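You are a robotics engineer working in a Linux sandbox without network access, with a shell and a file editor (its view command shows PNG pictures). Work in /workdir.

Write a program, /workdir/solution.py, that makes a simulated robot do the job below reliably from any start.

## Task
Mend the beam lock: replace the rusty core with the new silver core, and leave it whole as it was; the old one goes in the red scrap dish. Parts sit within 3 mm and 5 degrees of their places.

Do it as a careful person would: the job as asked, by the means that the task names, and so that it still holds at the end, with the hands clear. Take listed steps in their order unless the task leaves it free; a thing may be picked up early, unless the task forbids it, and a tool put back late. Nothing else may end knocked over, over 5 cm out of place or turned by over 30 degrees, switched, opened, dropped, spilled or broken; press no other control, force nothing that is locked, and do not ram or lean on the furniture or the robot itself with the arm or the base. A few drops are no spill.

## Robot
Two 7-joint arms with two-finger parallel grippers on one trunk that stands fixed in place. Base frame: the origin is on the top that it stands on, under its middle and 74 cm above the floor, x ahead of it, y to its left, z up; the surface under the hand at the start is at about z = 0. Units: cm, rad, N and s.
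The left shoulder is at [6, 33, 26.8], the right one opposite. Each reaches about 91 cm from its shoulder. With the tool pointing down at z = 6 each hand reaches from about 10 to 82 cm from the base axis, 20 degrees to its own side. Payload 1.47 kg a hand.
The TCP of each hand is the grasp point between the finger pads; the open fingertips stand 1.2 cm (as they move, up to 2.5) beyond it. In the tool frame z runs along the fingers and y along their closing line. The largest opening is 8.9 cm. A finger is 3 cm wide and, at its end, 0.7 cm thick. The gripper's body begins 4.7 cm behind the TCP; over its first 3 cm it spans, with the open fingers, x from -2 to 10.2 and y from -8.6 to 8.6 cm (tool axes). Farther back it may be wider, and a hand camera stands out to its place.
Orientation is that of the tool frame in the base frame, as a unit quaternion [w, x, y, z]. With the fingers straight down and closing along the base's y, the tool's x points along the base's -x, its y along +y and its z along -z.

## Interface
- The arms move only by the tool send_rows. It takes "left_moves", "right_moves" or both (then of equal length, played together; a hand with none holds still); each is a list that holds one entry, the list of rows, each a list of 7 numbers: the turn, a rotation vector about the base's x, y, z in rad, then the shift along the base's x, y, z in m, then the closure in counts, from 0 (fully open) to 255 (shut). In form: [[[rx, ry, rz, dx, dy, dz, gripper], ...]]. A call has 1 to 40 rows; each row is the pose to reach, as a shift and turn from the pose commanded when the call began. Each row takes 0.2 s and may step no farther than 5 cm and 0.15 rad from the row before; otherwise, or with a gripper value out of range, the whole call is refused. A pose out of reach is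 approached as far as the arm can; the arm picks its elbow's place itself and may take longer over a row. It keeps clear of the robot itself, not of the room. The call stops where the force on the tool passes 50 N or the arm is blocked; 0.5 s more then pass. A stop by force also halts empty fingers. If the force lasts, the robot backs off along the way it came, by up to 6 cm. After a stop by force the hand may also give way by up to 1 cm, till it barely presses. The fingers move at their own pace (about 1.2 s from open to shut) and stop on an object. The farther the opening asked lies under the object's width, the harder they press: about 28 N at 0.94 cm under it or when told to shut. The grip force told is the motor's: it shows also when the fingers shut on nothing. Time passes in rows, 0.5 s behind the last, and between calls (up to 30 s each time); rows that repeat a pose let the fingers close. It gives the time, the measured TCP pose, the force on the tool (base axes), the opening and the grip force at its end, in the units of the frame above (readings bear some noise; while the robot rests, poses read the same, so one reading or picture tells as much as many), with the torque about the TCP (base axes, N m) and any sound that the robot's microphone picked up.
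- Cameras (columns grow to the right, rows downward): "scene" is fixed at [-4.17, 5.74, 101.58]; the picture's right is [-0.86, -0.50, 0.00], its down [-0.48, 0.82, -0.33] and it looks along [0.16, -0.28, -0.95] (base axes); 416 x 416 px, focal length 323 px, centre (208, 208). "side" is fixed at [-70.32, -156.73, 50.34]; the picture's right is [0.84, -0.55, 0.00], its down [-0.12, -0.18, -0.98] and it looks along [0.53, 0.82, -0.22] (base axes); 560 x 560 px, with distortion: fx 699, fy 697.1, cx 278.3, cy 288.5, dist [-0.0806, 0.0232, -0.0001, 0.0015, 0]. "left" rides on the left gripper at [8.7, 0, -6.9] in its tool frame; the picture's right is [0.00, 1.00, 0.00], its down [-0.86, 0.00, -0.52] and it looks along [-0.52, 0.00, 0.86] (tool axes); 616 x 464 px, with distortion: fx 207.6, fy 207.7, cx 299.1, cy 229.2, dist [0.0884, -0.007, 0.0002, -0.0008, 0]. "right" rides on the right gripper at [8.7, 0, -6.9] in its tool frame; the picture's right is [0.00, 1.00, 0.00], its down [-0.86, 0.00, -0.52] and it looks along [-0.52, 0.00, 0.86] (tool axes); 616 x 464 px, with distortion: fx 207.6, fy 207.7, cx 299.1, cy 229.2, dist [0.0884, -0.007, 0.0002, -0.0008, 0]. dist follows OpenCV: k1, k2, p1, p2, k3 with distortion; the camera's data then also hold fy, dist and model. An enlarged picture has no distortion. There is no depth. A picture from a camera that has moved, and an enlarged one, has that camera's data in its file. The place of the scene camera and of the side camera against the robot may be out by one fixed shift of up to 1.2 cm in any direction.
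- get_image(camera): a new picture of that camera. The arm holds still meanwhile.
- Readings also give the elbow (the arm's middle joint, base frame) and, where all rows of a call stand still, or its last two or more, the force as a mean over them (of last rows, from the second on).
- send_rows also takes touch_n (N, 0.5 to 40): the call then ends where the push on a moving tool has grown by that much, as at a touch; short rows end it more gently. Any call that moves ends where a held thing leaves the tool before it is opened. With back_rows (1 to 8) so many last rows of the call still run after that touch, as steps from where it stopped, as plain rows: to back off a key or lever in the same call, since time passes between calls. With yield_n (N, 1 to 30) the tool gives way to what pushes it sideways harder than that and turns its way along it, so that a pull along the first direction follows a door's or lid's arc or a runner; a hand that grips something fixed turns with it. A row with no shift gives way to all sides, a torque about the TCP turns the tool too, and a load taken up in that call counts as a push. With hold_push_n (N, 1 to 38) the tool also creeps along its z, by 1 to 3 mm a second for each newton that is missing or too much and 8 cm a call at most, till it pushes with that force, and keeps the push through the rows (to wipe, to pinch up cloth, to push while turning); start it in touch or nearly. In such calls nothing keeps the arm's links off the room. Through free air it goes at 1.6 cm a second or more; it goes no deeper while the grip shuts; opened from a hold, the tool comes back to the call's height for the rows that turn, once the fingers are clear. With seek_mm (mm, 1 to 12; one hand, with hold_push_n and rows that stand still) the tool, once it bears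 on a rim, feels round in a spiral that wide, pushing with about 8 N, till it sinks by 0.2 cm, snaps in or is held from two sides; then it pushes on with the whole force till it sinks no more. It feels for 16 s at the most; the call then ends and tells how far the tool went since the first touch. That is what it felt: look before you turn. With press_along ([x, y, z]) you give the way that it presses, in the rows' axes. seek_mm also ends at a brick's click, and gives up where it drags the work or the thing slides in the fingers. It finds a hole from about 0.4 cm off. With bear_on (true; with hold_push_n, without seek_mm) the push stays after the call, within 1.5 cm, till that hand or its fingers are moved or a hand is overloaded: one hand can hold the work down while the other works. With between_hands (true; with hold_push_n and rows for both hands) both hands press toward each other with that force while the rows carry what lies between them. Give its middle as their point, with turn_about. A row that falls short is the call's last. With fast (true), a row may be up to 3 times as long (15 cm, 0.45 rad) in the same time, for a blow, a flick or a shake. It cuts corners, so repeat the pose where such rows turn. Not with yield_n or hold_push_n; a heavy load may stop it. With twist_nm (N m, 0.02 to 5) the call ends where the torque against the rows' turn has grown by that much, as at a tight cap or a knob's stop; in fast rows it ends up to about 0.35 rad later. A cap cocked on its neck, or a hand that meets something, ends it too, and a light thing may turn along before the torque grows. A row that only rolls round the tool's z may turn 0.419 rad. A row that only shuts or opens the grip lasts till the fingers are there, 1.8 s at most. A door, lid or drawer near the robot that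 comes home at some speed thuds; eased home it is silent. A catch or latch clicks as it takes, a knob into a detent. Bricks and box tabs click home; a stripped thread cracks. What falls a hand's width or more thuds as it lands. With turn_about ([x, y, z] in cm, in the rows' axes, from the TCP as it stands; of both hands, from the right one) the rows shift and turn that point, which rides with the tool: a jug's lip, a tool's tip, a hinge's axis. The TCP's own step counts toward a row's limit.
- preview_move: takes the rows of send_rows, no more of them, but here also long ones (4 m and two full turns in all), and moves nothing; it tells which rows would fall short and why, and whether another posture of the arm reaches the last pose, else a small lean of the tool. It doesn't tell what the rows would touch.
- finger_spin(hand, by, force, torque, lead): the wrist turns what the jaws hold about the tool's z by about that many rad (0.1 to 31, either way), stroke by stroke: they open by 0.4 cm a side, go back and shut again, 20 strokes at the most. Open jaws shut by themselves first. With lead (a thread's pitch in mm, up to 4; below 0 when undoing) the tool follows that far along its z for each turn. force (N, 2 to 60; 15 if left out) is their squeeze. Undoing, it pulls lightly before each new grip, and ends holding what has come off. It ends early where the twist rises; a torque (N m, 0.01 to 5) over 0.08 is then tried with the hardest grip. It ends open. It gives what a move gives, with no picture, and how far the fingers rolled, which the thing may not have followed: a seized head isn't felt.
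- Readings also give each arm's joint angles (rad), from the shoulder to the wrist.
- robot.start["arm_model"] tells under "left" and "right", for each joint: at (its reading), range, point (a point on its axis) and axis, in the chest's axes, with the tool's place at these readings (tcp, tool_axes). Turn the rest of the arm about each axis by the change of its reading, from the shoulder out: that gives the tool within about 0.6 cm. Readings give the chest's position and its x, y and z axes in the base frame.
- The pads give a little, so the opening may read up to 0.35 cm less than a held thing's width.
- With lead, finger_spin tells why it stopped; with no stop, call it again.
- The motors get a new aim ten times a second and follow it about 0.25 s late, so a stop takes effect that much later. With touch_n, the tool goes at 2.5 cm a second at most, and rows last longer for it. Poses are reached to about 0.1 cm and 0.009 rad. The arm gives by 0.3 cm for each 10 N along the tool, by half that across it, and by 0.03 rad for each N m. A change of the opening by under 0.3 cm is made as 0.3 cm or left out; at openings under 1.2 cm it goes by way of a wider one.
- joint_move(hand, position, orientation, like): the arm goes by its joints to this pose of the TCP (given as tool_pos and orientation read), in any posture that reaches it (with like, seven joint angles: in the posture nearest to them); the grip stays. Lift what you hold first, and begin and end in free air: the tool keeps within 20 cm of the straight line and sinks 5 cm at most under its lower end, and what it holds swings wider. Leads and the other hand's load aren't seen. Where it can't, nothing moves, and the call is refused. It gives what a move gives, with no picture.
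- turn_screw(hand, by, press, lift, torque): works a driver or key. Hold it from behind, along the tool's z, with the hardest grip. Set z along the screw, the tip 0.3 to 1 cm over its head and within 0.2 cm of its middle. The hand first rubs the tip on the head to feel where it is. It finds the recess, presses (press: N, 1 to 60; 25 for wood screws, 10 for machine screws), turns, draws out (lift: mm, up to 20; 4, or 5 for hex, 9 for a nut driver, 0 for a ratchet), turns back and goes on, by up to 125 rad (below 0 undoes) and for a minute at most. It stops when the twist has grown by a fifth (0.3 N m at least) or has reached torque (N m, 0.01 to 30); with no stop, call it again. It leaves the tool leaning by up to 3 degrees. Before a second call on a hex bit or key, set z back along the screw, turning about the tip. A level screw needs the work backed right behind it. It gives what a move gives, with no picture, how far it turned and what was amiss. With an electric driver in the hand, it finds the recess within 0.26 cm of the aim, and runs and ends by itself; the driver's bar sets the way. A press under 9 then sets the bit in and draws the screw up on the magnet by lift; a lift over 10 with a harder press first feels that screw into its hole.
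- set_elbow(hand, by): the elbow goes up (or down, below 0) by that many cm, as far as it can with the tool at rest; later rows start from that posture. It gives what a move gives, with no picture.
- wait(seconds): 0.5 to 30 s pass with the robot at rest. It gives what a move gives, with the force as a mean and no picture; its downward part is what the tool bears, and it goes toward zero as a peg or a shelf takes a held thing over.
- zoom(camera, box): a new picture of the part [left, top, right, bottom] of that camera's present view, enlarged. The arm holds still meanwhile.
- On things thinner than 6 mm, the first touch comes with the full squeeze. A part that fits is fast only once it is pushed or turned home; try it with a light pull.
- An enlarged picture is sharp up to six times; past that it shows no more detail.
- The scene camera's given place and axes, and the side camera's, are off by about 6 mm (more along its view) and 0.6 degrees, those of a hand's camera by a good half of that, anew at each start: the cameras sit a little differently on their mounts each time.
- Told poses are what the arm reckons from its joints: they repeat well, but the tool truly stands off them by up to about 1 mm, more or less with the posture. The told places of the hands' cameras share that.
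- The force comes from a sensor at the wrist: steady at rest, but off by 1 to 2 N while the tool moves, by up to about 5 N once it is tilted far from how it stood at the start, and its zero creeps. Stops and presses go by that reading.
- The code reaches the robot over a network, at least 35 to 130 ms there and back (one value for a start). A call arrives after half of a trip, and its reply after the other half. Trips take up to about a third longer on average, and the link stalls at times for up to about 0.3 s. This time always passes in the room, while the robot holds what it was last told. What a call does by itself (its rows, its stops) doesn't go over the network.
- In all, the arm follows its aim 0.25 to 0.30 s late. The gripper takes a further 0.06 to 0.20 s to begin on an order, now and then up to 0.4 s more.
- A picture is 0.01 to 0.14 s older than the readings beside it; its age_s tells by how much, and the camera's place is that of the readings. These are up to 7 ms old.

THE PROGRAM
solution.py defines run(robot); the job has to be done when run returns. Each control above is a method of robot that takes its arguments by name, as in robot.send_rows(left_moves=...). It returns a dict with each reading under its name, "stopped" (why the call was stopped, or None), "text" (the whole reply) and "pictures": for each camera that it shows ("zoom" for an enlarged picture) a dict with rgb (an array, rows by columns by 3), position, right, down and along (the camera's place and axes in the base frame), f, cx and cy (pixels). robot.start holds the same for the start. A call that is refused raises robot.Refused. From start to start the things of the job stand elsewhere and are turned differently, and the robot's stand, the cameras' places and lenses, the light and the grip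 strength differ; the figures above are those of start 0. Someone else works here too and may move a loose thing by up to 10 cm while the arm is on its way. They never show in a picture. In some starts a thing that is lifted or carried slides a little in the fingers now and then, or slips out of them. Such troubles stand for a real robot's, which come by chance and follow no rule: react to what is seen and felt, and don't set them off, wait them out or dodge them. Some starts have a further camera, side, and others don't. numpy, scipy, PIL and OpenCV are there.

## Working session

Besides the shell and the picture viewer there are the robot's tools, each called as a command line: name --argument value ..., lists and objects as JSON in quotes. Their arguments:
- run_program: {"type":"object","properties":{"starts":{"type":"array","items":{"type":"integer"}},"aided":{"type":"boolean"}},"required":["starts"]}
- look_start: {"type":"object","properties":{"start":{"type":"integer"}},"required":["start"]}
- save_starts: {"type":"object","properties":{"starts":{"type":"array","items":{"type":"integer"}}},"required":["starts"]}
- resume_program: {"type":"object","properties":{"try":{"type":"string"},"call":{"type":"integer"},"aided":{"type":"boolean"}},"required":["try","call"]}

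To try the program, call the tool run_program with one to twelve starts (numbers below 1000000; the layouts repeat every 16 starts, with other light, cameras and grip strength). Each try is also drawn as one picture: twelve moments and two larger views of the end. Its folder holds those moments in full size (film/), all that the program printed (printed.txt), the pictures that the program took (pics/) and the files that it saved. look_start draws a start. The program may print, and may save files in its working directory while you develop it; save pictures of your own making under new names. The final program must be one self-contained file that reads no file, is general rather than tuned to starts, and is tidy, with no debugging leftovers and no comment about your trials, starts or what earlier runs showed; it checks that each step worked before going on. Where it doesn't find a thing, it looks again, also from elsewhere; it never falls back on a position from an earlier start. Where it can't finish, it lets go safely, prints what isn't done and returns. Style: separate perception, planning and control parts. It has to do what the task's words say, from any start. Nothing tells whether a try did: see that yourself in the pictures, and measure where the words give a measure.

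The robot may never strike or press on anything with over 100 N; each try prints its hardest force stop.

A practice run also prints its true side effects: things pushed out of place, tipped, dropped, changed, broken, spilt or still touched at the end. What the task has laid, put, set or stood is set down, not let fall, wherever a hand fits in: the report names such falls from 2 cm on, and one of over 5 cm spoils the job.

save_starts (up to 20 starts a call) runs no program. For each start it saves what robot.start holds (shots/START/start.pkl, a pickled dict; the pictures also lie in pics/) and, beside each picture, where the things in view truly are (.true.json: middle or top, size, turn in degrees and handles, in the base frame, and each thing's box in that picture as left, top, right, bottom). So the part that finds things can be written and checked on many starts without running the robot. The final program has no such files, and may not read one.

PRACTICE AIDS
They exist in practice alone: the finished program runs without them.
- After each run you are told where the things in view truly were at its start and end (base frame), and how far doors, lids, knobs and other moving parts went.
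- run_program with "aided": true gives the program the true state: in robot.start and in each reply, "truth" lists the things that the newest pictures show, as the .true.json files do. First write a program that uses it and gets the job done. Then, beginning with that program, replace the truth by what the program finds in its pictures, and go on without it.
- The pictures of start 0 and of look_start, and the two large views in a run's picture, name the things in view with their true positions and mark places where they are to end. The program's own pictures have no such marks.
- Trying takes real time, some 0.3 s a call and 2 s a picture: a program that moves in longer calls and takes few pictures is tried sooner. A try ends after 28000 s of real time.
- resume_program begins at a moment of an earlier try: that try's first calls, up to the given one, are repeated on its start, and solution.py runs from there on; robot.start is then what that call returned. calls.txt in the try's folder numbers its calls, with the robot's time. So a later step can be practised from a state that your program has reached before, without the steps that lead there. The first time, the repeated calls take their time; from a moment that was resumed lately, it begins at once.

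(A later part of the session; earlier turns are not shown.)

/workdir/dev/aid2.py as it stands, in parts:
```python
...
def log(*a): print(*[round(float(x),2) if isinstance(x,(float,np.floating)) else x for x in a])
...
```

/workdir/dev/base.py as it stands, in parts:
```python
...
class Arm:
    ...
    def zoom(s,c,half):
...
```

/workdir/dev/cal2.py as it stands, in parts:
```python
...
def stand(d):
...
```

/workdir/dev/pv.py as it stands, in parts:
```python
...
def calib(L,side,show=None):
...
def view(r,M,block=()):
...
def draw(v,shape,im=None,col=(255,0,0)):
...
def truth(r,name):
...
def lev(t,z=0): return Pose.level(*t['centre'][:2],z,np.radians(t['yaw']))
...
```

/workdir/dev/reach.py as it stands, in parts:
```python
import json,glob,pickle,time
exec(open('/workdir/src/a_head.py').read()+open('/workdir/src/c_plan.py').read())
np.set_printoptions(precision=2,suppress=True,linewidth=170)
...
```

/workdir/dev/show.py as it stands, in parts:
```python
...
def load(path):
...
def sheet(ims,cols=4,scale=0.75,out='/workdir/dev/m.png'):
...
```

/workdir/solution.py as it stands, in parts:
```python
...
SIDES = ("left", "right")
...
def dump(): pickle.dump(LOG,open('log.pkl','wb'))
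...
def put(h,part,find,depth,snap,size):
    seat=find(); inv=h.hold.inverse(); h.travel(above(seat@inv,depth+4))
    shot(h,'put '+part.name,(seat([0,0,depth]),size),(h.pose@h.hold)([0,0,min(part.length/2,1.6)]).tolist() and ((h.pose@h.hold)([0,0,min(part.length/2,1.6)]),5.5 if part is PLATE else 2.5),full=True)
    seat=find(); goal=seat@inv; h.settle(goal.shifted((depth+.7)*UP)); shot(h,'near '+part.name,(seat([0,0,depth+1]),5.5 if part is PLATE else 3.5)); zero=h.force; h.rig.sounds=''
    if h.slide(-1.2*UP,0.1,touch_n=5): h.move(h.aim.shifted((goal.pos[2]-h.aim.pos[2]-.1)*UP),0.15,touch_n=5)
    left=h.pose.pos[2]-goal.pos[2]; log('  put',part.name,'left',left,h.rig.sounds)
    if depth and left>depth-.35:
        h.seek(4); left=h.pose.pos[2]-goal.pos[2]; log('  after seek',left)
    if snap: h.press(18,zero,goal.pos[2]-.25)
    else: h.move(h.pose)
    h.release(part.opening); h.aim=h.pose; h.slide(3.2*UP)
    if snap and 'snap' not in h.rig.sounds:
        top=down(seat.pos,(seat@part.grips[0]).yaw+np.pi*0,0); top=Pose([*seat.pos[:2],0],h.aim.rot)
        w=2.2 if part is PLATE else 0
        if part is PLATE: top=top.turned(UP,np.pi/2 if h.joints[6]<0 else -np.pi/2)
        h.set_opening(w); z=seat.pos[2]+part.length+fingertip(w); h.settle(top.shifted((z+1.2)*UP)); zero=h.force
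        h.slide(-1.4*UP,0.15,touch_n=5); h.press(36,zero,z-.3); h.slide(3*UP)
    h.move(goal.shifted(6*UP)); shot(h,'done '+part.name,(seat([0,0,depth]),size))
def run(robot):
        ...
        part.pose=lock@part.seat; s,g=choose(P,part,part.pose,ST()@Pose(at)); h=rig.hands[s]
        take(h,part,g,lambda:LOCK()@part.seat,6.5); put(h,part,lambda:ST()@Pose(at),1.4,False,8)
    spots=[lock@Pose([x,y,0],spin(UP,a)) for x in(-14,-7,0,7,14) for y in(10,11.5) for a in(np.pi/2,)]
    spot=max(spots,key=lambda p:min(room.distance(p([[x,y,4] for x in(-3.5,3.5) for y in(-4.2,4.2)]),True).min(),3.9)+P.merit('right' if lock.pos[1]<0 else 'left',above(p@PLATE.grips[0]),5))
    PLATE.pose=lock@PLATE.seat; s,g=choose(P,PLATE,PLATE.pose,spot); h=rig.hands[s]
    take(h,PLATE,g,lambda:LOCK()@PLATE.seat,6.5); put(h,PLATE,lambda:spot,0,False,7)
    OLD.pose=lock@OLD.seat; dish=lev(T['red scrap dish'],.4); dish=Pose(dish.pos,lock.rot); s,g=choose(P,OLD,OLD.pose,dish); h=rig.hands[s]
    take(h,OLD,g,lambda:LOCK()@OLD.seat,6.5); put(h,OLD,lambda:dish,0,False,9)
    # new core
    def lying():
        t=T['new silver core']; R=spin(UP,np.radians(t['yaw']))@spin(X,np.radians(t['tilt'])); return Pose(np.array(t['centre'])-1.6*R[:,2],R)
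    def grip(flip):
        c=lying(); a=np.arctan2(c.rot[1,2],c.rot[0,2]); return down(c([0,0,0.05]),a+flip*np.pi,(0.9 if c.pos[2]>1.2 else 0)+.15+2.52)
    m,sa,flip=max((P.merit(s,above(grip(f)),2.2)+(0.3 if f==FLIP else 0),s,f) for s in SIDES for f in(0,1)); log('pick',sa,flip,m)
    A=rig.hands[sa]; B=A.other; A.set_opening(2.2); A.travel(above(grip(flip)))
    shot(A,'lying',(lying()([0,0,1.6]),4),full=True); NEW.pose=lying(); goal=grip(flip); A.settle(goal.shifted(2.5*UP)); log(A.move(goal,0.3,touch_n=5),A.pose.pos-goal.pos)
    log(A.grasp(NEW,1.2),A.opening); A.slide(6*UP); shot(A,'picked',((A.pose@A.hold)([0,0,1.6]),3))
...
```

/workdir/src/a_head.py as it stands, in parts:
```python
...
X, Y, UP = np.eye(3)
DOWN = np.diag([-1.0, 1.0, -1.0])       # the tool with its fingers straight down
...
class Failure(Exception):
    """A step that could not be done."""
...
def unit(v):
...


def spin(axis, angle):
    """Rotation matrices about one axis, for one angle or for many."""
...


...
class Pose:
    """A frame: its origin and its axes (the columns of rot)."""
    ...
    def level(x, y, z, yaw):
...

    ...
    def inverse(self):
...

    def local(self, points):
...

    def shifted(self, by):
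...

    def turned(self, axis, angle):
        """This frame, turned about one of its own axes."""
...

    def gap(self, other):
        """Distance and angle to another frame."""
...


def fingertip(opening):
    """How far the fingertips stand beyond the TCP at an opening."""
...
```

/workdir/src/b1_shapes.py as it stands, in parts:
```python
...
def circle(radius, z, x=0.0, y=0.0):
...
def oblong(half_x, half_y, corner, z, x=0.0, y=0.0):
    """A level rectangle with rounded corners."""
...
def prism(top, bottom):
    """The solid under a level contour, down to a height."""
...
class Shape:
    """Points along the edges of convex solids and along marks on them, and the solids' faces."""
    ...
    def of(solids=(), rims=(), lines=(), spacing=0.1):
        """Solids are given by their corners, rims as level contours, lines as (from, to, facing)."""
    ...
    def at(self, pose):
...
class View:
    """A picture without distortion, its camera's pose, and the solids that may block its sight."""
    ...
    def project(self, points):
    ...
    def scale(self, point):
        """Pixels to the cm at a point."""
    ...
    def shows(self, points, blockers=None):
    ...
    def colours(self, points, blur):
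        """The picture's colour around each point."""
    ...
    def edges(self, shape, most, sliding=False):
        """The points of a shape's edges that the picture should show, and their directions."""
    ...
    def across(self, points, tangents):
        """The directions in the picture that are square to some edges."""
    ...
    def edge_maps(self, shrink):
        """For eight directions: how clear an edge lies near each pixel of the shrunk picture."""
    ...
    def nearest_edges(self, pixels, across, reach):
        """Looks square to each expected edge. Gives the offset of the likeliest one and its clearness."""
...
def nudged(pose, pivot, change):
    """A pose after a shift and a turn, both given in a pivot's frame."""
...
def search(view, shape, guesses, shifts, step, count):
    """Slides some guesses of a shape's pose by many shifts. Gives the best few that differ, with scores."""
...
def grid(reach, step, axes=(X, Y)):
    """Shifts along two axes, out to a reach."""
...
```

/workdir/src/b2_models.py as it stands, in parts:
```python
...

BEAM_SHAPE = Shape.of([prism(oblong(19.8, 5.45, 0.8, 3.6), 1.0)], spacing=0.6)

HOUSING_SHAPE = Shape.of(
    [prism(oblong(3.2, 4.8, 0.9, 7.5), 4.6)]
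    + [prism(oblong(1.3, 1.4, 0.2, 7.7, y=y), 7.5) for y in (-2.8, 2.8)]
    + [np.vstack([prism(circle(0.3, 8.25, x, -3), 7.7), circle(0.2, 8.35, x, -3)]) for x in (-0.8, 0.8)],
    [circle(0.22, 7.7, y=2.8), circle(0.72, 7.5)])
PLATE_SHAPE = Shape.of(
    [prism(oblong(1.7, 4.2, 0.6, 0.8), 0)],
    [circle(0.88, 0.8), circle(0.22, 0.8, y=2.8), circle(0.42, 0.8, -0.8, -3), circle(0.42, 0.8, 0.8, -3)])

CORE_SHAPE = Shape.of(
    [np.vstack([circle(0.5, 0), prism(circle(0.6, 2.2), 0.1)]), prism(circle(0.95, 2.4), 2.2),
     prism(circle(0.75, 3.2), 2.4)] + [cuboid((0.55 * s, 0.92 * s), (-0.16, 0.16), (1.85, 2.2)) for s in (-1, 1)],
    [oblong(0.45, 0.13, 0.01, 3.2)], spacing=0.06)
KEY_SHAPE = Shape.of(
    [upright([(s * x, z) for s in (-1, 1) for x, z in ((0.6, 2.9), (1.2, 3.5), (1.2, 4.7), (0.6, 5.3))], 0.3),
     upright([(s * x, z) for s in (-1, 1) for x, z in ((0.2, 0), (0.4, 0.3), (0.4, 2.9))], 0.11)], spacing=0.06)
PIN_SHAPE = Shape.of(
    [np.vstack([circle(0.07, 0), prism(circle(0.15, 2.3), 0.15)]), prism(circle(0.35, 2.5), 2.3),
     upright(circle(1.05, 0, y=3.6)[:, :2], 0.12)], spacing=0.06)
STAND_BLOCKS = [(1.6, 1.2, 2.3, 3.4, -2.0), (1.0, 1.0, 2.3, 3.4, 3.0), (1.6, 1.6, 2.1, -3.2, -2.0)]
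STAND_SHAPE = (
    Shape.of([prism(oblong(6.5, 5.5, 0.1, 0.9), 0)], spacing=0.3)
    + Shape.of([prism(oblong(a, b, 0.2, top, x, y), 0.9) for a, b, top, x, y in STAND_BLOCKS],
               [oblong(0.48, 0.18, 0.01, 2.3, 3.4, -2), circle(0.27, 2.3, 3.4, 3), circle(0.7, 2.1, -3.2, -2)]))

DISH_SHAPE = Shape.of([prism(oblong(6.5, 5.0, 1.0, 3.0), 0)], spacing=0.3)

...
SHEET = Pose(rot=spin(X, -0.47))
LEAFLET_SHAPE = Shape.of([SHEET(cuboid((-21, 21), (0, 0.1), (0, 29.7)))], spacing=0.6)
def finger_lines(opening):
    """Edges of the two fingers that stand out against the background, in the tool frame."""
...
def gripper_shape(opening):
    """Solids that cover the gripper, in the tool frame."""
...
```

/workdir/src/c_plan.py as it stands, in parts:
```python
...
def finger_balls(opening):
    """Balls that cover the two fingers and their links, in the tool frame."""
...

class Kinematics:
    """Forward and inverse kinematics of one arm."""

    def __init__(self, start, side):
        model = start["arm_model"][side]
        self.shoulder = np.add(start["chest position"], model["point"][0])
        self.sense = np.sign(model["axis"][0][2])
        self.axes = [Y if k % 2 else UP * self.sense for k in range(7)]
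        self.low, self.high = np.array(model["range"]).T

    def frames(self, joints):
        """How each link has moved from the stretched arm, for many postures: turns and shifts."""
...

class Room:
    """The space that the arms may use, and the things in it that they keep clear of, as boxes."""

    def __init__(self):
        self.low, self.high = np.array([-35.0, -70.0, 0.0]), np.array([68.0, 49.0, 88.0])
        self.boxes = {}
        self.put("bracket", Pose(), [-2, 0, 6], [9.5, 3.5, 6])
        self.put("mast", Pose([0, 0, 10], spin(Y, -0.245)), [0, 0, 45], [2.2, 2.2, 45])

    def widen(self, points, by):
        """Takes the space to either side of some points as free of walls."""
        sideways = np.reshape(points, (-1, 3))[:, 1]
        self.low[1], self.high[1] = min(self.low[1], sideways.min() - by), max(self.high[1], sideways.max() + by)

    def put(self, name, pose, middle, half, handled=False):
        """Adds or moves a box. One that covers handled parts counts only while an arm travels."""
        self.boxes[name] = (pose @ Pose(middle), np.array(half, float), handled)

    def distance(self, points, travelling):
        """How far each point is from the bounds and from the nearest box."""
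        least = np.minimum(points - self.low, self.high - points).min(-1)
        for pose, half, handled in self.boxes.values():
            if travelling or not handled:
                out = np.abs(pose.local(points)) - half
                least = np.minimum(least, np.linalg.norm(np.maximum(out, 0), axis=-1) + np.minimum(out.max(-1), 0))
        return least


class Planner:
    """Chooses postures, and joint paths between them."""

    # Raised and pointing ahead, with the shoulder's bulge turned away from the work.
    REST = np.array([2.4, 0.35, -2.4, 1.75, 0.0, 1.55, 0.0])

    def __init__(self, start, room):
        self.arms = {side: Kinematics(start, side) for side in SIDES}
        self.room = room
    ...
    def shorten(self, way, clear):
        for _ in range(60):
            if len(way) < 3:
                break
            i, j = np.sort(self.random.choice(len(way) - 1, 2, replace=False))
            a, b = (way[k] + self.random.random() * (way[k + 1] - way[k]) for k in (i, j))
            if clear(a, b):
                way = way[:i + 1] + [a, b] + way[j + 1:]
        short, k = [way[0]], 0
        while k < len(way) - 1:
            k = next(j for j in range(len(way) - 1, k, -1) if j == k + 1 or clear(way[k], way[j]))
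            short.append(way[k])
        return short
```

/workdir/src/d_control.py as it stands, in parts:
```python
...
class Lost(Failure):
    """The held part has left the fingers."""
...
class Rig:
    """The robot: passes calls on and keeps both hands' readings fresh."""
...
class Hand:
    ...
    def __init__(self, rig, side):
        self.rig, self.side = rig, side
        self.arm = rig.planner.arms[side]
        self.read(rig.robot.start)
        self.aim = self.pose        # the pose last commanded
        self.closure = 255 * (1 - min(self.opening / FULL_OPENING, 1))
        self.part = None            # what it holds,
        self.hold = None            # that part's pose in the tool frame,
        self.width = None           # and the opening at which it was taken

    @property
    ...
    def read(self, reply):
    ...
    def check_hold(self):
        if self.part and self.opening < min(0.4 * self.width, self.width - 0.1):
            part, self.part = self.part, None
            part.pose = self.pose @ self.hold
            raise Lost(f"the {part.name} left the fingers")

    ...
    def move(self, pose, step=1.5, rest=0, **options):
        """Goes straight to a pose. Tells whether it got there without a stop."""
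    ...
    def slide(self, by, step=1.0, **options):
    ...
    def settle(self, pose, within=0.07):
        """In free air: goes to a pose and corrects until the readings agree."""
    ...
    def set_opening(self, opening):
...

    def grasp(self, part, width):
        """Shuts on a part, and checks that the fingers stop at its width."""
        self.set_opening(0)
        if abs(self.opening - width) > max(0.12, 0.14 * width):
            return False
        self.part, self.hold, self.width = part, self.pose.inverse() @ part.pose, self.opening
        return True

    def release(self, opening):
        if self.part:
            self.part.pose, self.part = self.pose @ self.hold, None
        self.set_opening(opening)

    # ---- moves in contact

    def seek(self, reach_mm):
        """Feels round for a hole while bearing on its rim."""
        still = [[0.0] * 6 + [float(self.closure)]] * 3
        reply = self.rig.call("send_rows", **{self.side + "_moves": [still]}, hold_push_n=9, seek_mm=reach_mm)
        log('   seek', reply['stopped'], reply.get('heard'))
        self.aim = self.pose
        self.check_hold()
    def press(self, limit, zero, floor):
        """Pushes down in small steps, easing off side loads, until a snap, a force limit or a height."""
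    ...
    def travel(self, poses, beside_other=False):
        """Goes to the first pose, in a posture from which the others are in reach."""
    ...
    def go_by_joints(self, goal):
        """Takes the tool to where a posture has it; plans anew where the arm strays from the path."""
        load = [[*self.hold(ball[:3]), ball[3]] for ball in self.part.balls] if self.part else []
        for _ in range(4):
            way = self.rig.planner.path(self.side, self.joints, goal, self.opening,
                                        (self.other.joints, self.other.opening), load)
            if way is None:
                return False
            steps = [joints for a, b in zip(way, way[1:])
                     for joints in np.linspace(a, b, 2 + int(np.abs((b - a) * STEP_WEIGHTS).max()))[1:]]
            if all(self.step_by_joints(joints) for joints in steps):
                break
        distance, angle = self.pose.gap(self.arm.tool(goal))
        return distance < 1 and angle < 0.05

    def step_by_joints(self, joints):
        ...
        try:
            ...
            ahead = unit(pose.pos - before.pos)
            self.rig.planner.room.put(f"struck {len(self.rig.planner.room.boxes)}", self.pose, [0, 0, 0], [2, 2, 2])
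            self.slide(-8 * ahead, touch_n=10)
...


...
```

View /workdir/dev/m.png

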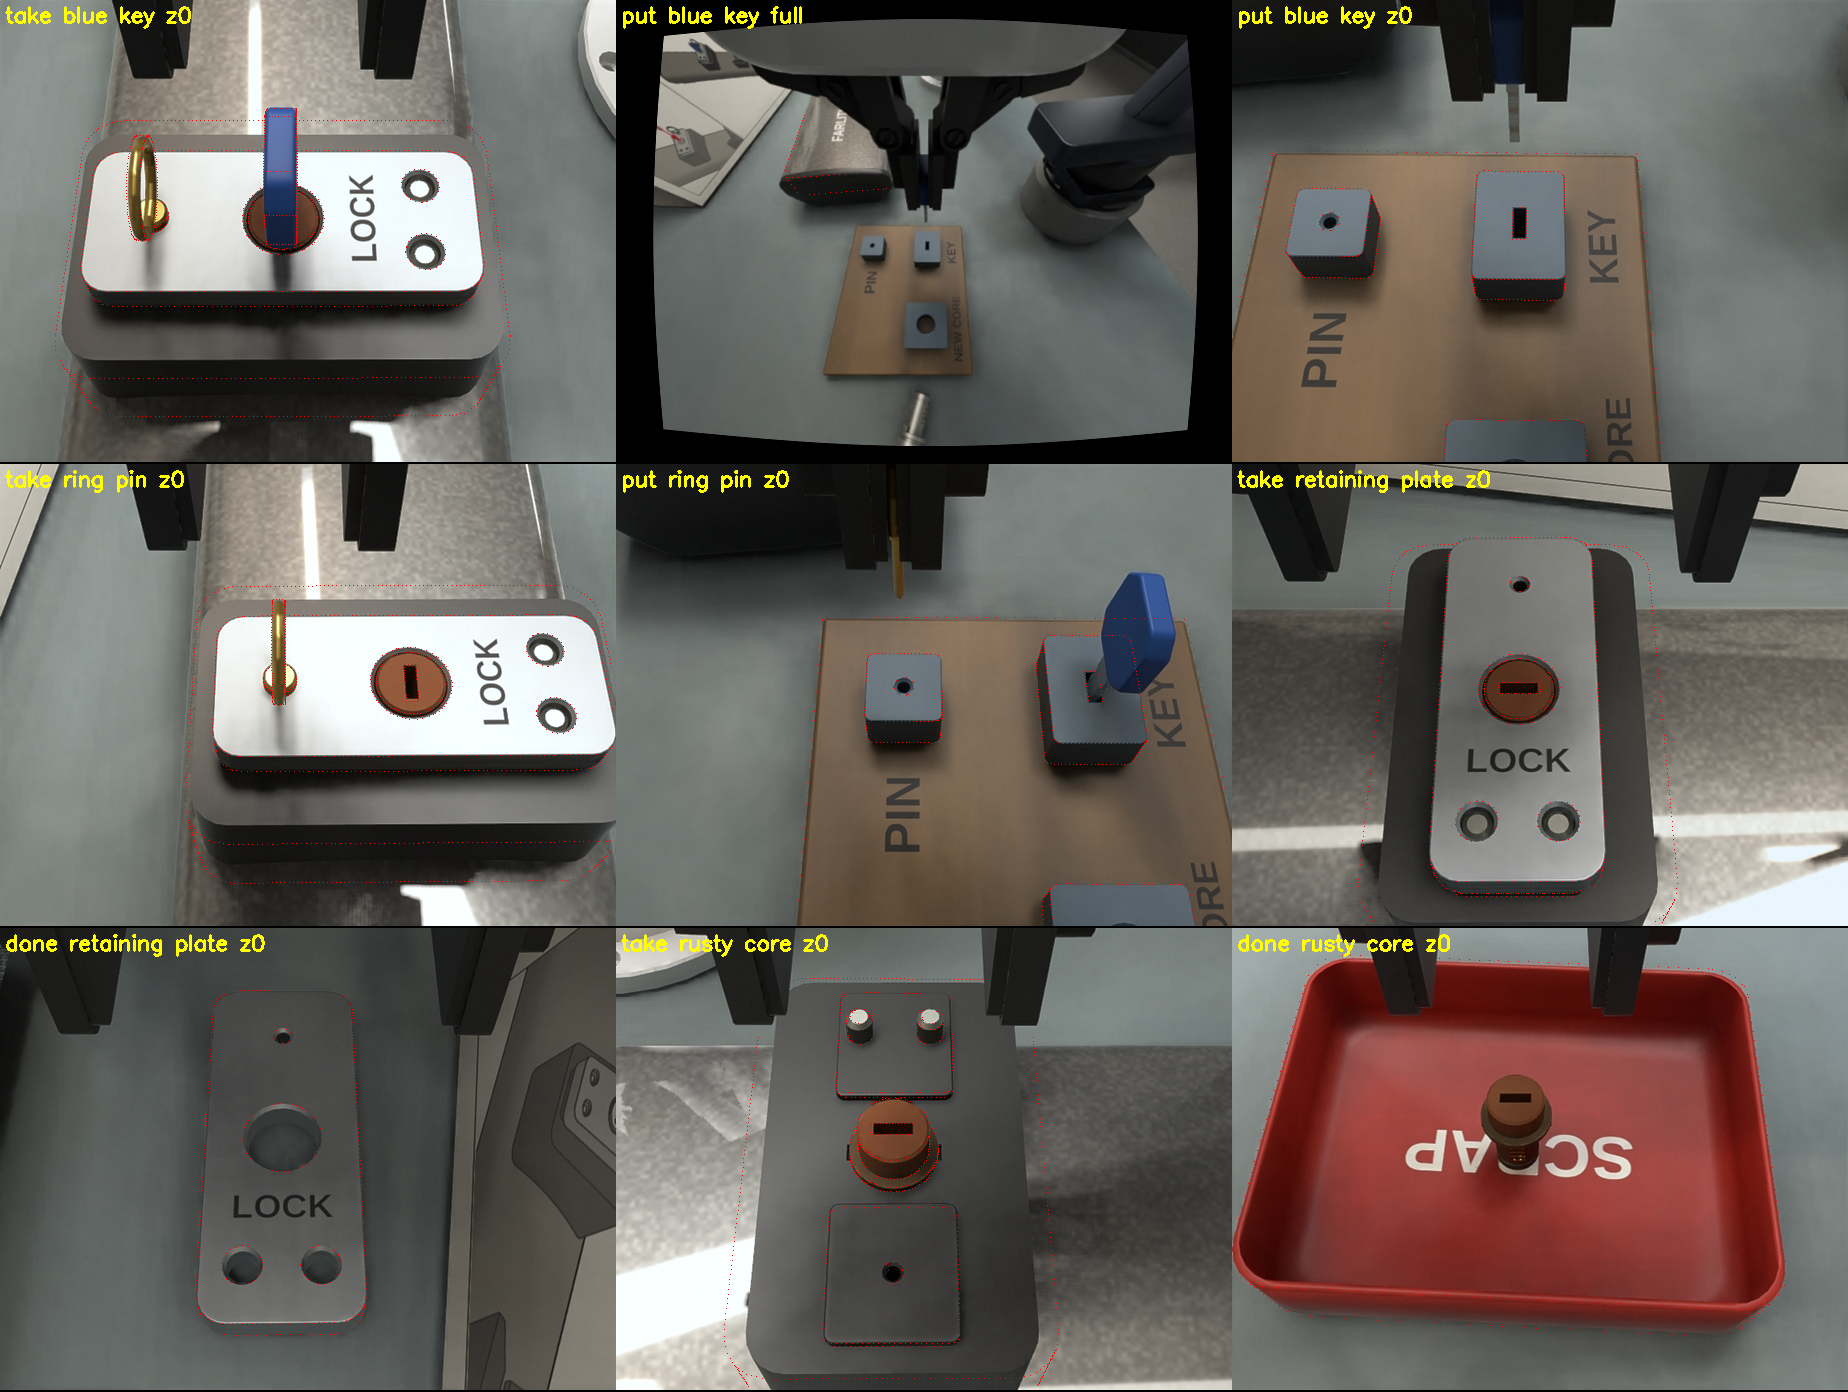

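```bash
cd /workdir; sed -i 's/prism(oblong(3.2, 4.8, 0.9, 7.5), 4.6)/prism(oblong(2.75, 4.7, 0.8, 7.5), 4.6)/' src/b2_models.py
cat > dev/tune.py <<'E'
from pv import *
import re
SRC=open('/workdir/src/b2_models.py').read()
def source(name):
    m=re.search(r'^'+name+r' = (.*?)\n\n',SRC,re.S|re.M); return m.group(1)
def support(v,shape,sig):
    p,t=v.edges(shape,1500)
    if len(p)<8: return 0
    miss,clear=v.nearest_edges(v.project(p),v.across(p,t),sig*1.5); return (clear*np.exp(-.5*(miss/sig)**2)).mean()
def tune(name,cases,deltas,sig=1.5,skip=()):
    """cases: (view, pose)"""
    src=source(name); lits=[m for m in re.finditer(r'(?<![\w.])\d+\.\d+',src) if 'spacing' not in src[max(0,m.start()-9):m.start()]]
    base=np.mean([support(v,eval(src).at(p),sig) for v,p in cases]); print(name,'base',round(base,3))
    for m in lits:
        x=float(m.group()); sc=[]
        for d in deltas:
            try: sh=eval(src[:m.start()]+repr(round(x+d,3))+src[m.end():]); sc.append(np.mean([support(v,sh.at(p),sig) for v,p in cases]))
            except Exception: sc.append(0)
        k=np.argmax(sc)
        if sc[k]>base+0.004: print('  ',src[max(0,m.start()-22):m.start()].replace('\n',' ')+'['+m.group()+']'+src[m.end():m.end()+8].replace('\n',' '),'->',round(x+deltas[k],3),'+%.3f'%(sc[k]-base))
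E
cat > dev/t2.py <<'E'
from tune import *
seat=dict(key=KEY_SHAPE.at(Pose([0,0,6.15])),pin=PIN_SHAPE.at(Pose([0,2.8,6.2])),plate=PLATE_SHAPE.at(Pose([0,0,7.7])),core=CORE_SHAPE.at(Pose([0,0,5.3])))
def lockshape(*n):
    s=HOUSING_SHAPE
    for k in n: s=s+seat[k]
    return s
J={'take blue key z0':('carrier beam',lockshape(*seat)),'take ring pin z0':('carrier beam',lockshape('pin','plate','core')),'take retaining plate z0':('carrier beam',lockshape('plate','core')),'take rusty core z0':('carrier beam',lockshape('core')),
 'put blue key z0':('core stand',STAND_SHAPE),'put ring pin z0':('core stand',STAND_SHAPE),'done retaining plate z0':('retaining plate',PLATE_SHAPE),'done rusty core z0':('red scrap dish',DISH_SHAPE)}
L=load(f'/workdir/runs/017_start0/log.pkl'); M={s:calib(L,s)[0] for s in SIDES}; C={}
for r in L:
    if r['tag'] in J:
        n,shape=J[r['tag']]; tr=lev(truth(r,n)); v=view(r,M[r['side']]); p,sup=fit([(v,shape)],tr,tr,[.3,.3,.1,0,0,.05],.2); C[r['tag']]=(v,p)
        if n=='carrier beam': v.blockers+=shape.at(p).hulls
d=[-.2,-.12,-.08,-.05,-.025,.025,.05,.08,.12,.2]
lk=[C[k] for k in C if k.startswith('take')]
for v,p in lk: v.blockers=v.blockers[:10]+v.blockers[10+len(HOUSING_SHAPE.hulls):]
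tune('HOUSING_SHAPE',lk,d)
tune('PLATE_SHAPE',[(v,p@Pose([0,0,7.7])) for v,p in lk[:3]]+[C['done retaining plate z0']],d)
tune('STAND_SHAPE',[C['put blue key z0'],C['put ring pin z0']],d)
tune('DISH_SHAPE',[C['done rusty core z0']],d)
ims=[]
for r in L:
    if r['tag'] in('survey full','take retaining plate full','take blue key full'):
        v=view(r,M[r['side']]); im=draw(v,(BEAM_SHAPE+HOUSING_SHAPE).at(lev(truth(L[17],'carrier beam'))))
        lf=lev(truth(L[1],'beam lock leaflet'))@Pose([0,-9.65,0]); im=draw(v,LEAFLET_SHAPE.at(lf),im); ims.append((r['tag'],im))
sheet(ims,3,1)
E
cd dev; python t2.py
```

```text
HOUSING_SHAPE base 0.553
   of(     [prism(oblong([2.75], 4.7, 0 -> 2.8 +0.209
   ism(oblong(2.75, 4.7, [0.8], 7.5),  -> 0.72 +0.037
   blong(2.75, 4.7, 0.8, [7.5]), 4.6)] -> 7.58 +0.044
   2.75, 4.7, 0.8, 7.5), [4.6])]     + -> 4.72 +0.012
    1.4, 0.2, 7.7, y=y), [7.5]) for y  -> 7.55 +0.005
    7.5) for y in (-2.8, [2.8])]     + -> 2.75 +0.011
PLATE_SHAPE base 0.813
   of(     [prism(oblong([1.7], 4.2, 0 -> 1.675 +0.015
      [prism(oblong(1.7, [4.2], 0.6, 0 -> 4.175 +0.005
   rism(oblong(1.7, 4.2, [0.6], 0.8),  -> 0.625 +0.005
   oblong(1.7, 4.2, 0.6, [0.8]), 0)],  -> 0.75 +0.027
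   .8), 0)],     [circle([0.88], 0.8),  -> 0.855 +0.018
   le(0.88, 0.8), circle([0.22], 0.8, y -> 0.02 +0.004
   , 0.8, y=2.8), circle([0.42], 0.8, - -> 0.395 +0.007
   .8, -0.8, -3), circle([0.42], 0.8, 0 -> 0.395 +0.007
STAND_SHAPE base 0.835
   hape.of([prism(oblong([6.5], 5.5, 0 -> 6.38 +0.015
   oblong(6.5, 5.5, 0.1, [0.9]), 0)],  -> 0.85 +0.022
   , b, 0.2, top, x, y), [0.9]) for a, -> 0.95 +0.010
                 [oblong([0.48], 0.18,  -> 0.43 +0.004
   ong(0.48, 0.18, 0.01, [2.3], 3.4, - -> 2.1 +0.007
   2.3, 3.4, -2), circle([0.27], 2.3, 3 -> 0.15 +0.015
   .4, -2), circle(0.27, [2.3], 3.4, 3 -> 2.1 +0.014
DISH_SHAPE base 0.712
   hape.of([prism(oblong([6.5], 5.0, 1 -> 6.38 +0.034
   rism(oblong(6.5, 5.0, [1.0], 3.0),  -> 1.05 +0.020
   oblong(6.5, 5.0, 1.0, [3.0]), 0)],  -> 2.975 +0.014
```

View /workdir/dev/m.png

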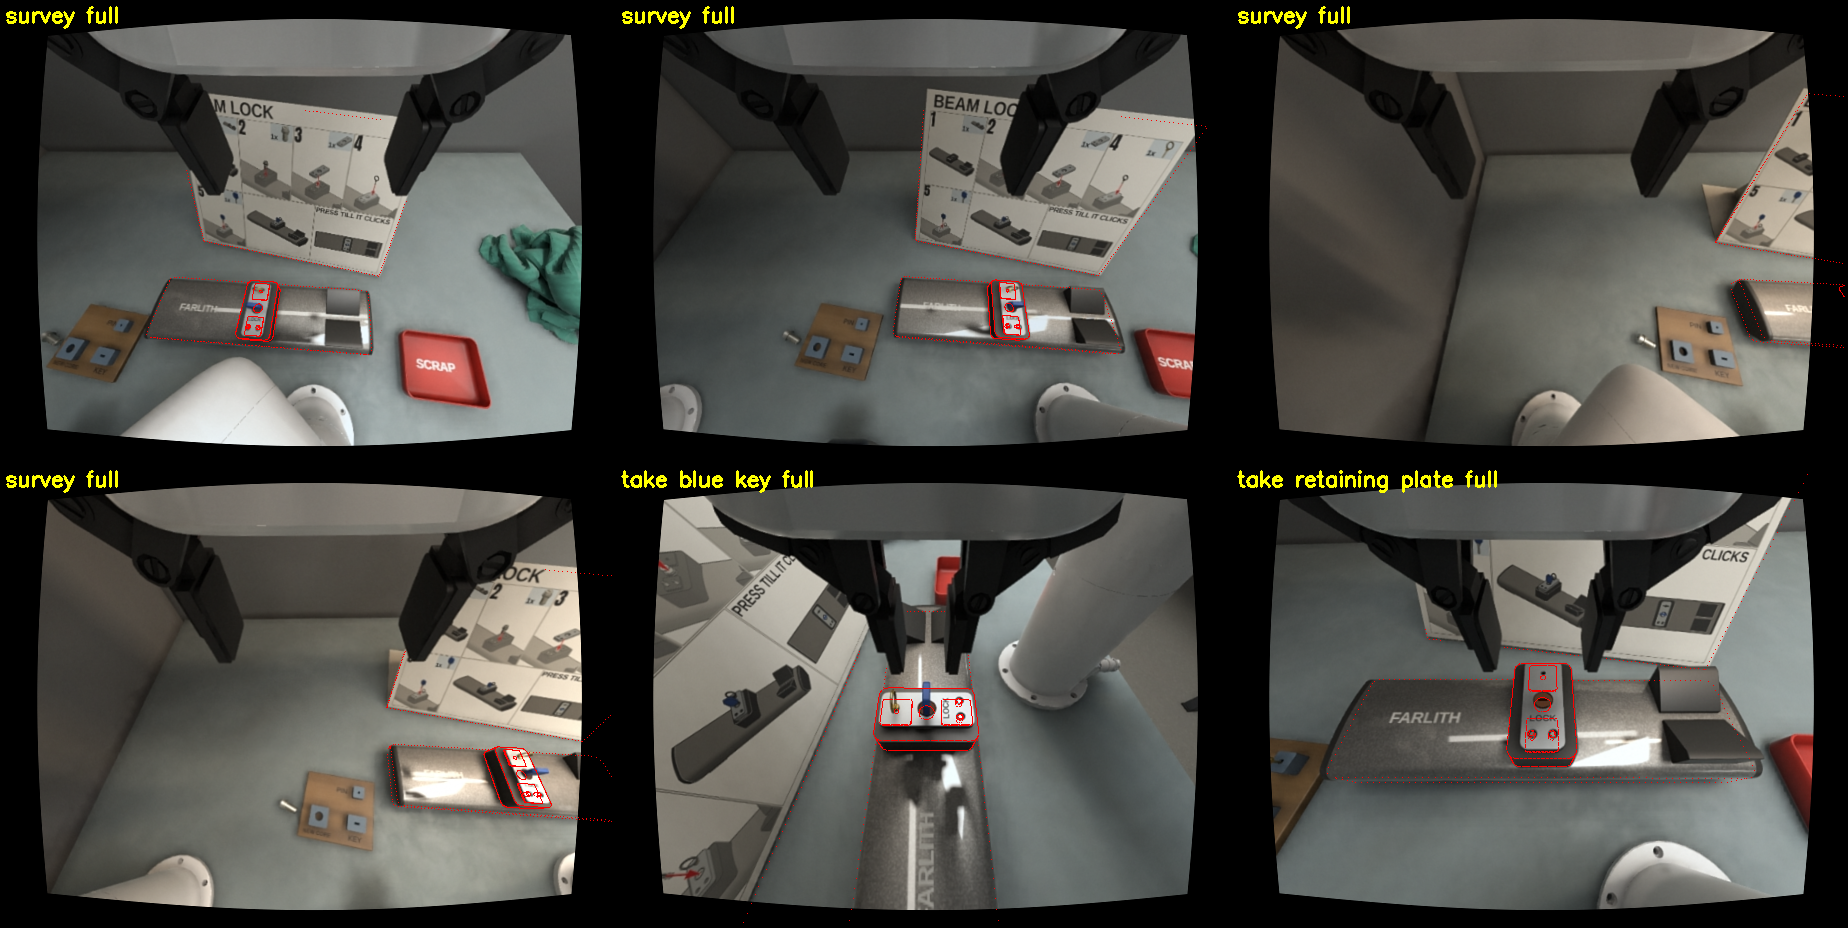

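```bash
cd /workdir; python - <<'E'
s=open('src/b2_models.py').read()
s=s.replace('oblong(2.75, 4.7, 0.8, 7.5), 4.6','oblong(2.8, 4.7, 0.7, 7.5), 4.7').replace('prism(oblong(1.7, 4.2, 0.6, 0.8), 0)','prism(oblong(1.68, 4.18, 0.6, 0.78), 0)')
s=s.replace('circle(0.88, 0.8), circle(0.22, 0.8, y=2.8), circle(0.42, 0.8, -0.8, -3), circle(0.42, 0.8, 0.8, -3)','circle(0.86, 0.8), circle(0.22, 0.8, y=2.8), circle(0.4, 0.8, -0.8, -3), circle(0.4, 0.8, 0.8, -3)')
s=s.replace('oblong(6.5, 5.5, 0.1, 0.9), 0','oblong(6.47, 5.47, 0.1, 0.87), 0').replace('oblong(6.5, 5.0, 1.0, 3.0)','oblong(6.42, 4.95, 1.0, 2.97)').replace('oblong(0.48, 0.18','oblong(0.45, 0.18').replace('circle(0.27, 2.3, 3.4, 3)','circle(0.25, 2.3, 3.4, 3)')
s=s.replace('''BEAM_SHAPE = Shape.of([prism(oblong(19.8, 5.45, 0.8, 3.6), 1.0)], spacing=0.6)

HOUSING_SHAPE = Shape.of(
    [prism(oblong(2.8, 4.7, 0.7, 7.5), 4.7)]''','''HOUSING = prism(oblong(2.8, 4.7, 0.7, 7.5), 4.7)
BEAM_SHAPE = Shape.of([prism(oblong(19.8, 5.45, 0.8, 3.6), 1.0), HOUSING], spacing=0.4)

HOUSING_SHAPE = Shape.of(
    [HOUSING]''')
s=s.replace('DISH_SHAPE = Shape.of([prism(oblong(6.42, 4.95, 1.0, 2.97), 0)], spacing=0.3)','DISH_SHAPE = Shape.of(rims=[oblong(6.42, 4.95, 1.0, 2.97)], spacing=0.2)')
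open('src/b2_models.py','w').write(s)
E
cat > src/b3_scene.py <<'E'


# =============================================================================
# Perception: the things of the job, and where they are
# =============================================================================

def box(middle, half, frame=Pose()):
    return frame @ Pose(middle), np.array(half, float)


def lying(height, slope, roll=0.0):
    """The pose of a part on its side, with its tip at a height and its head toward +x."""
    return Pose([0, 0, height], spin(Y, np.pi / 2 - slope) @ spin(UP, np.pi / 2 + roll))


def from_above(height, yaw):
    """The two ways for the tool to take an upright part, in the part's frame."""
    return [Pose([0, 0, height], spin(UP, yaw + half_turn) @ DOWN) for half_turn in (0, np.pi)]


@dataclass(eq=False)
class Thing:
    name: str
    shape: Shape                # seen from near
    boxes: list                 # what the arms keep clear of
    size: float                 # the radius of the part of it that is looked at
    outline: Shape = None       # seen from afar, where that differs
    colour: object = None       # a test of (red, green, blue) that holds at its spot
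    spot: tuple = (0, 0, 0)
    base: object = None         # the thing or hand that carries it
    local: Pose = None          # its pose there, or in the room; None while it isn't known

    @property
    def pose(self):
        return self.base.pose @ self.local if self.base else self.local

    def put(self, pose, base=None):
        self.base, self.local = base, pose


@dataclass(eq=False)
class Part(Thing):
    """A part of the lock. Its frame has its origin at its lower end, and z up when it is fitted."""
    length: float = 0
    width: float = 0            # between the pads
    grips: list = ()
    seat: Pose = None           # in the lock's frame
    depth: float = 0            # how far it goes in there
    rests: list = ()            # how it may lie on level ground
    stem: tuple = None          # where (the most z) and how wide it is held while the other hand takes its head
    play: tuple = ()            # how far it may turn in the fingers, about the tool's axes

    @property
    def upright(self):
        return self.pose.rot[2, 2] > 0.9

    @property
    def balls(self):
        return [[*point, 0.5] for point in self.shape.points[::40]]


def core(name, colour):
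    return Part(name, CORE_SHAPE, [box([0, 0, 1.6], [0.95, 0.95, 1.6])], 3.0, colour=colour, spot=(0, 0, 2.8),
                length=3.2, width=1.48, grips=from_above(5.04, np.pi / 2), seat=Pose([0, 0, 5.3]), depth=2.2,
                rests=[lying(0.58, 0.164), Pose()], stem=(1.55, 1.2), play=(0.02, 0.08, 0.06))


class Scene:
    """What is known of the things on the table."""

    def __init__(self):
        self.lock = Thing("beam lock", HOUSING_SHAPE,
                          [box([0, 0, 2.4], [19.8, 5.5, 2.4]), box([0, 0, 3.85], [2.8, 4.7, 3.85]),
                           box([14.5, 0, 4.2], [4, 5, 4.2])], 6.0, outline=BEAM_SHAPE, spot=(0, 0, 8))
        self.stand = Thing("stand", STAND_SHAPE, [box([0, 0, 0.45], [6.5, 5.5, 0.45])]
                           + [box([x, y, top / 2], [a, b, top / 2]) for a, b, top, x, y in STAND_BLOCKS], 8.5,
                           colour=lambda r, g, b: (r > 1.25 * b) & (r < 1.8 * g), spot=(0, 1.5, 0.9))
        self.dish = Thing("scrap dish", DISH_SHAPE, [box([0, 0, 0.2], [6.5, 5, 0.2])]
                          + [box([6.3 * s, 0, 1.5], [0.2, 5, 1.5]) for s in (-1, 1)]
                          + [box([0, 4.8 * s, 1.5], [6.5, 0.2, 1.5]) for s in (-1, 1)], 9.5,
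                          colour=lambda r, g, b: r > 1.6 * g, spot=(0, 2.5, 1.5))
        self.leaflet = Thing("leaflet", LEAFLET_SHAPE, [box([0, 3, 15], [21, 3, 15.5], SHEET),
                                                        box([0, 12, 4], [21, 8, 4])], 27.0, spot=(0, 6, 12))
        self.key = Part("key", KEY_SHAPE, [box([0, 0, 2.65], [1.2, 0.5, 2.65])], 4.0,
                        colour=lambda r, g, b: b > 1.35 * r, spot=(0, 0, 4.1),
                        length=5.3, width=0.6, grips=from_above(5.55, 0), seat=Pose([0, 0, 6.15]), depth=2.35,
                        rests=[lying(0.3, 0)], stem=(2.2, 0.8), play=(0.015, 0.12, 0.01))
        self.pin = Part("ring pin", PIN_SHAPE, [box([0, 0, 2.35], [1.1, 0.4, 2.35])], 3.6, spot=(0, 0, 2.4),
                        length=4.7, width=0.24, grips=from_above(5.2, 0), seat=Pose([0, 2.8, 6.2]), depth=2.3,
                        rests=[lying(0.55, -0.1), lying(0.12, 0.1)], stem=(1.9, 0.3), play=(0.03, 0.12, 0.02))
        self.plate = Part("plate", PLATE_SHAPE, [box([0, 0, 0.4], [1.7, 4.2, 0.4])], 6.0, spot=(0, 0, 0.8),
                          length=0.8, width=3.4, grips=from_above(2.57, np.pi / 2), seat=Pose([0, 0, 7.7]),
                          depth=0.85, rests=[Pose()], play=(0.02, 0.06, 0.01))
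        self.old_core = core("rusty core", lambda r, g, b: r > 1.3 * b)
        self.new_core = core("new core", lambda r, g, b: r < 1.6 * b)
        self.things = [self.lock, self.stand, self.dish, self.leaflet,
                       self.key, self.pin, self.plate, self.old_core, self.new_core]
        for part in (self.key, self.pin, self.plate, self.old_core):
            part.put(part.seat, self.lock)

    def known(self):
        return [thing for thing in self.things
                if thing.local is not None and (thing.base is None or thing.base.pose is not None)]

    def standing(self, but=None):
        """The known things that no hand holds."""
        return [thing for thing in self.known() if thing is not but and thing.base in (None, *self.things)]

    def ground(self, points, but=None):
        """The height of what a thing would lie on at each point."""
        heights = np.zeros(len(points))
        for thing in self.standing(but):
            if thing in (self.lock, self.stand, self.dish) or (thing is self.plate and thing.base):
                for frame, half in thing.boxes:
                    frame = thing.pose @ frame
                    over = np.all(np.abs(frame.local(points)[:, :2]) < half[:2], axis=1)
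                    heights[over] = np.maximum(heights[over], frame.pos[2] + half[2])
        return heights


class Eyes:
    """Finds things with the hands' cameras, and enters them in the scene."""

    MOUNT = Pose([8.67, 0, -6.9], spin(Y, -np.radians(31.16)) @ spin(UP, np.pi / 2))
    SURE = 0.5      # the share of a shape's edges that a picture has to bear out

    def __init__(self, robot, scene):
        self.robot, self.scene = robot, scene
        self.mounts = {side: self.MOUNT for side in SIDES}

    def picture(self, hand, point, radius):
        """An enlarged picture of what lies within a radius of a point, and the tool's pose with it."""
        lens = self.robot.start["pictures"][hand.side]
        frame = np.array(lens["rgb"].shape[1::-1])
        seen = (hand.pose @ self.mounts[hand.side]).local(point)
        ray = seen[:2] / max(seen[2], 1)
        half = np.clip(lens["f"] * radius / max(seen[2], 1), frame[0] / 12, frame[0] / 2) * frame / frame[0]
        middle = lens["f"] * ray * (1 + lens["dist"][0] * min(ray @ ray, 2)) + [lens["cx"], lens["cy"]]
        middle = np.clip(middle, half, frame - half)
        corners = [int(round(value)) for value in np.r_[middle - half, middle + half]]
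        picture = self.robot.zoom(camera=hand.side, box=corners)["pictures"]["zoom"]
        axes = Rotation.from_matrix(np.c_[picture["right"], picture["down"], picture["along"]]).as_matrix()
        return picture, Pose(hand.pose.pos, axes @ self.MOUNT.rot.T)

    def view(self, hand, point, radius, subjects=()):
        """A view in which the grippers and all things but the subjects may block the sight."""
        picture, tool = self.picture(hand, point, radius)
        shapes = [gripper_shape(one.opening).at(one.pose) for one in (hand, hand.other)]
        shapes += [thing.shape.at(thing.pose) for thing in self.scene.known() if thing not in subjects]
        return View(picture, tool @ self.mounts[hand.side], [hull for shape in shapes for hull in shape.hulls])

    def finger_sights(self, hand):
        """Views of the two fingers at their present opening, in the tool frame."""
        tips = [[0, s * hand.opening / 2, fingertip(hand.opening) - 0.8] for s in (-1, 1)]
        tips = tips if hand.opening > 2 else [np.mean(tips, 0)]
        return [(View(self.picture(hand, hand.pose(tip), 3.2)[0], self.MOUNT), finger_lines(hand.opening))
                for tip in tips]

    def calibrate(self, side, sights):
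        """Finds how a camera sits on its hand from where it sees the fingers."""
        starts = search(*sights[-1], [Pose()], grid(1.0, 0.06, self.MOUNT.rot.T[:2]), 0.06, 1)
        fits = [fit(sights, Pose(), self.MOUNT, [0.3] * 3 + [0.008] * 3, 0.2, start.shifted(depth * self.MOUNT.rot[:, 2]))
                for _, start in starts for depth in (0, -0.5, 0.5)]
        pose, support = max(fits, key=lambda entry: entry[1])
        self.mounts[side] = pose.inverse() @ self.MOUNT
        log('  calibrated', side, support, self.mounts[side].pos - self.MOUNT.pos)
        return support > self.SURE

    def whole(self, thing):
        """The thing with the parts that are fitted to it, and their shape."""
        fitted = [part for part in self.scene.things if part.base is thing is self.scene.lock]
        return [thing, *fitted], sum((part.shape.at(part.local) for part in fitted), thing.shape)

    def refine(self, view, thing, guess, reach):
        """The pose near a guess that fits a view best, and how well it does."""
        shape, middle = self.whole(thing)[1], guess(np.multiply(thing.spot, 0.6))
        pivot, step = Pose(middle, spin(UP, np.arctan2(guess.rot[1, 2], guess.rot[0, 2]))), thing.size / 50
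        loose = isinstance(thing, Part)
        turns = [nudged(guess, pivot, [0, 0, 0, 0, 0, angle]) for angle in np.arange(-3, 4) * (0.06 if loose else 0.03)]
        raised = loose and guess.pos[2] > 2
        doubts = [0.5, 0.5, 0.3 if raised else 0.04, 0.1 * raised, 0.15 * raised + 0.02 * loose, 0.1]
        fits = [fit([(view, shape)], start, pivot, doubts, 2 * step)
                for _, start in search(view, shape, turns, grid(reach, step), step, 2)]
        return max(fits, key=lambda entry: entry[1], default=(guess, 0))

    def locate(self, hand, thing, at=None):
        """Measures a thing that should be about where it was. Tells whether it is there."""
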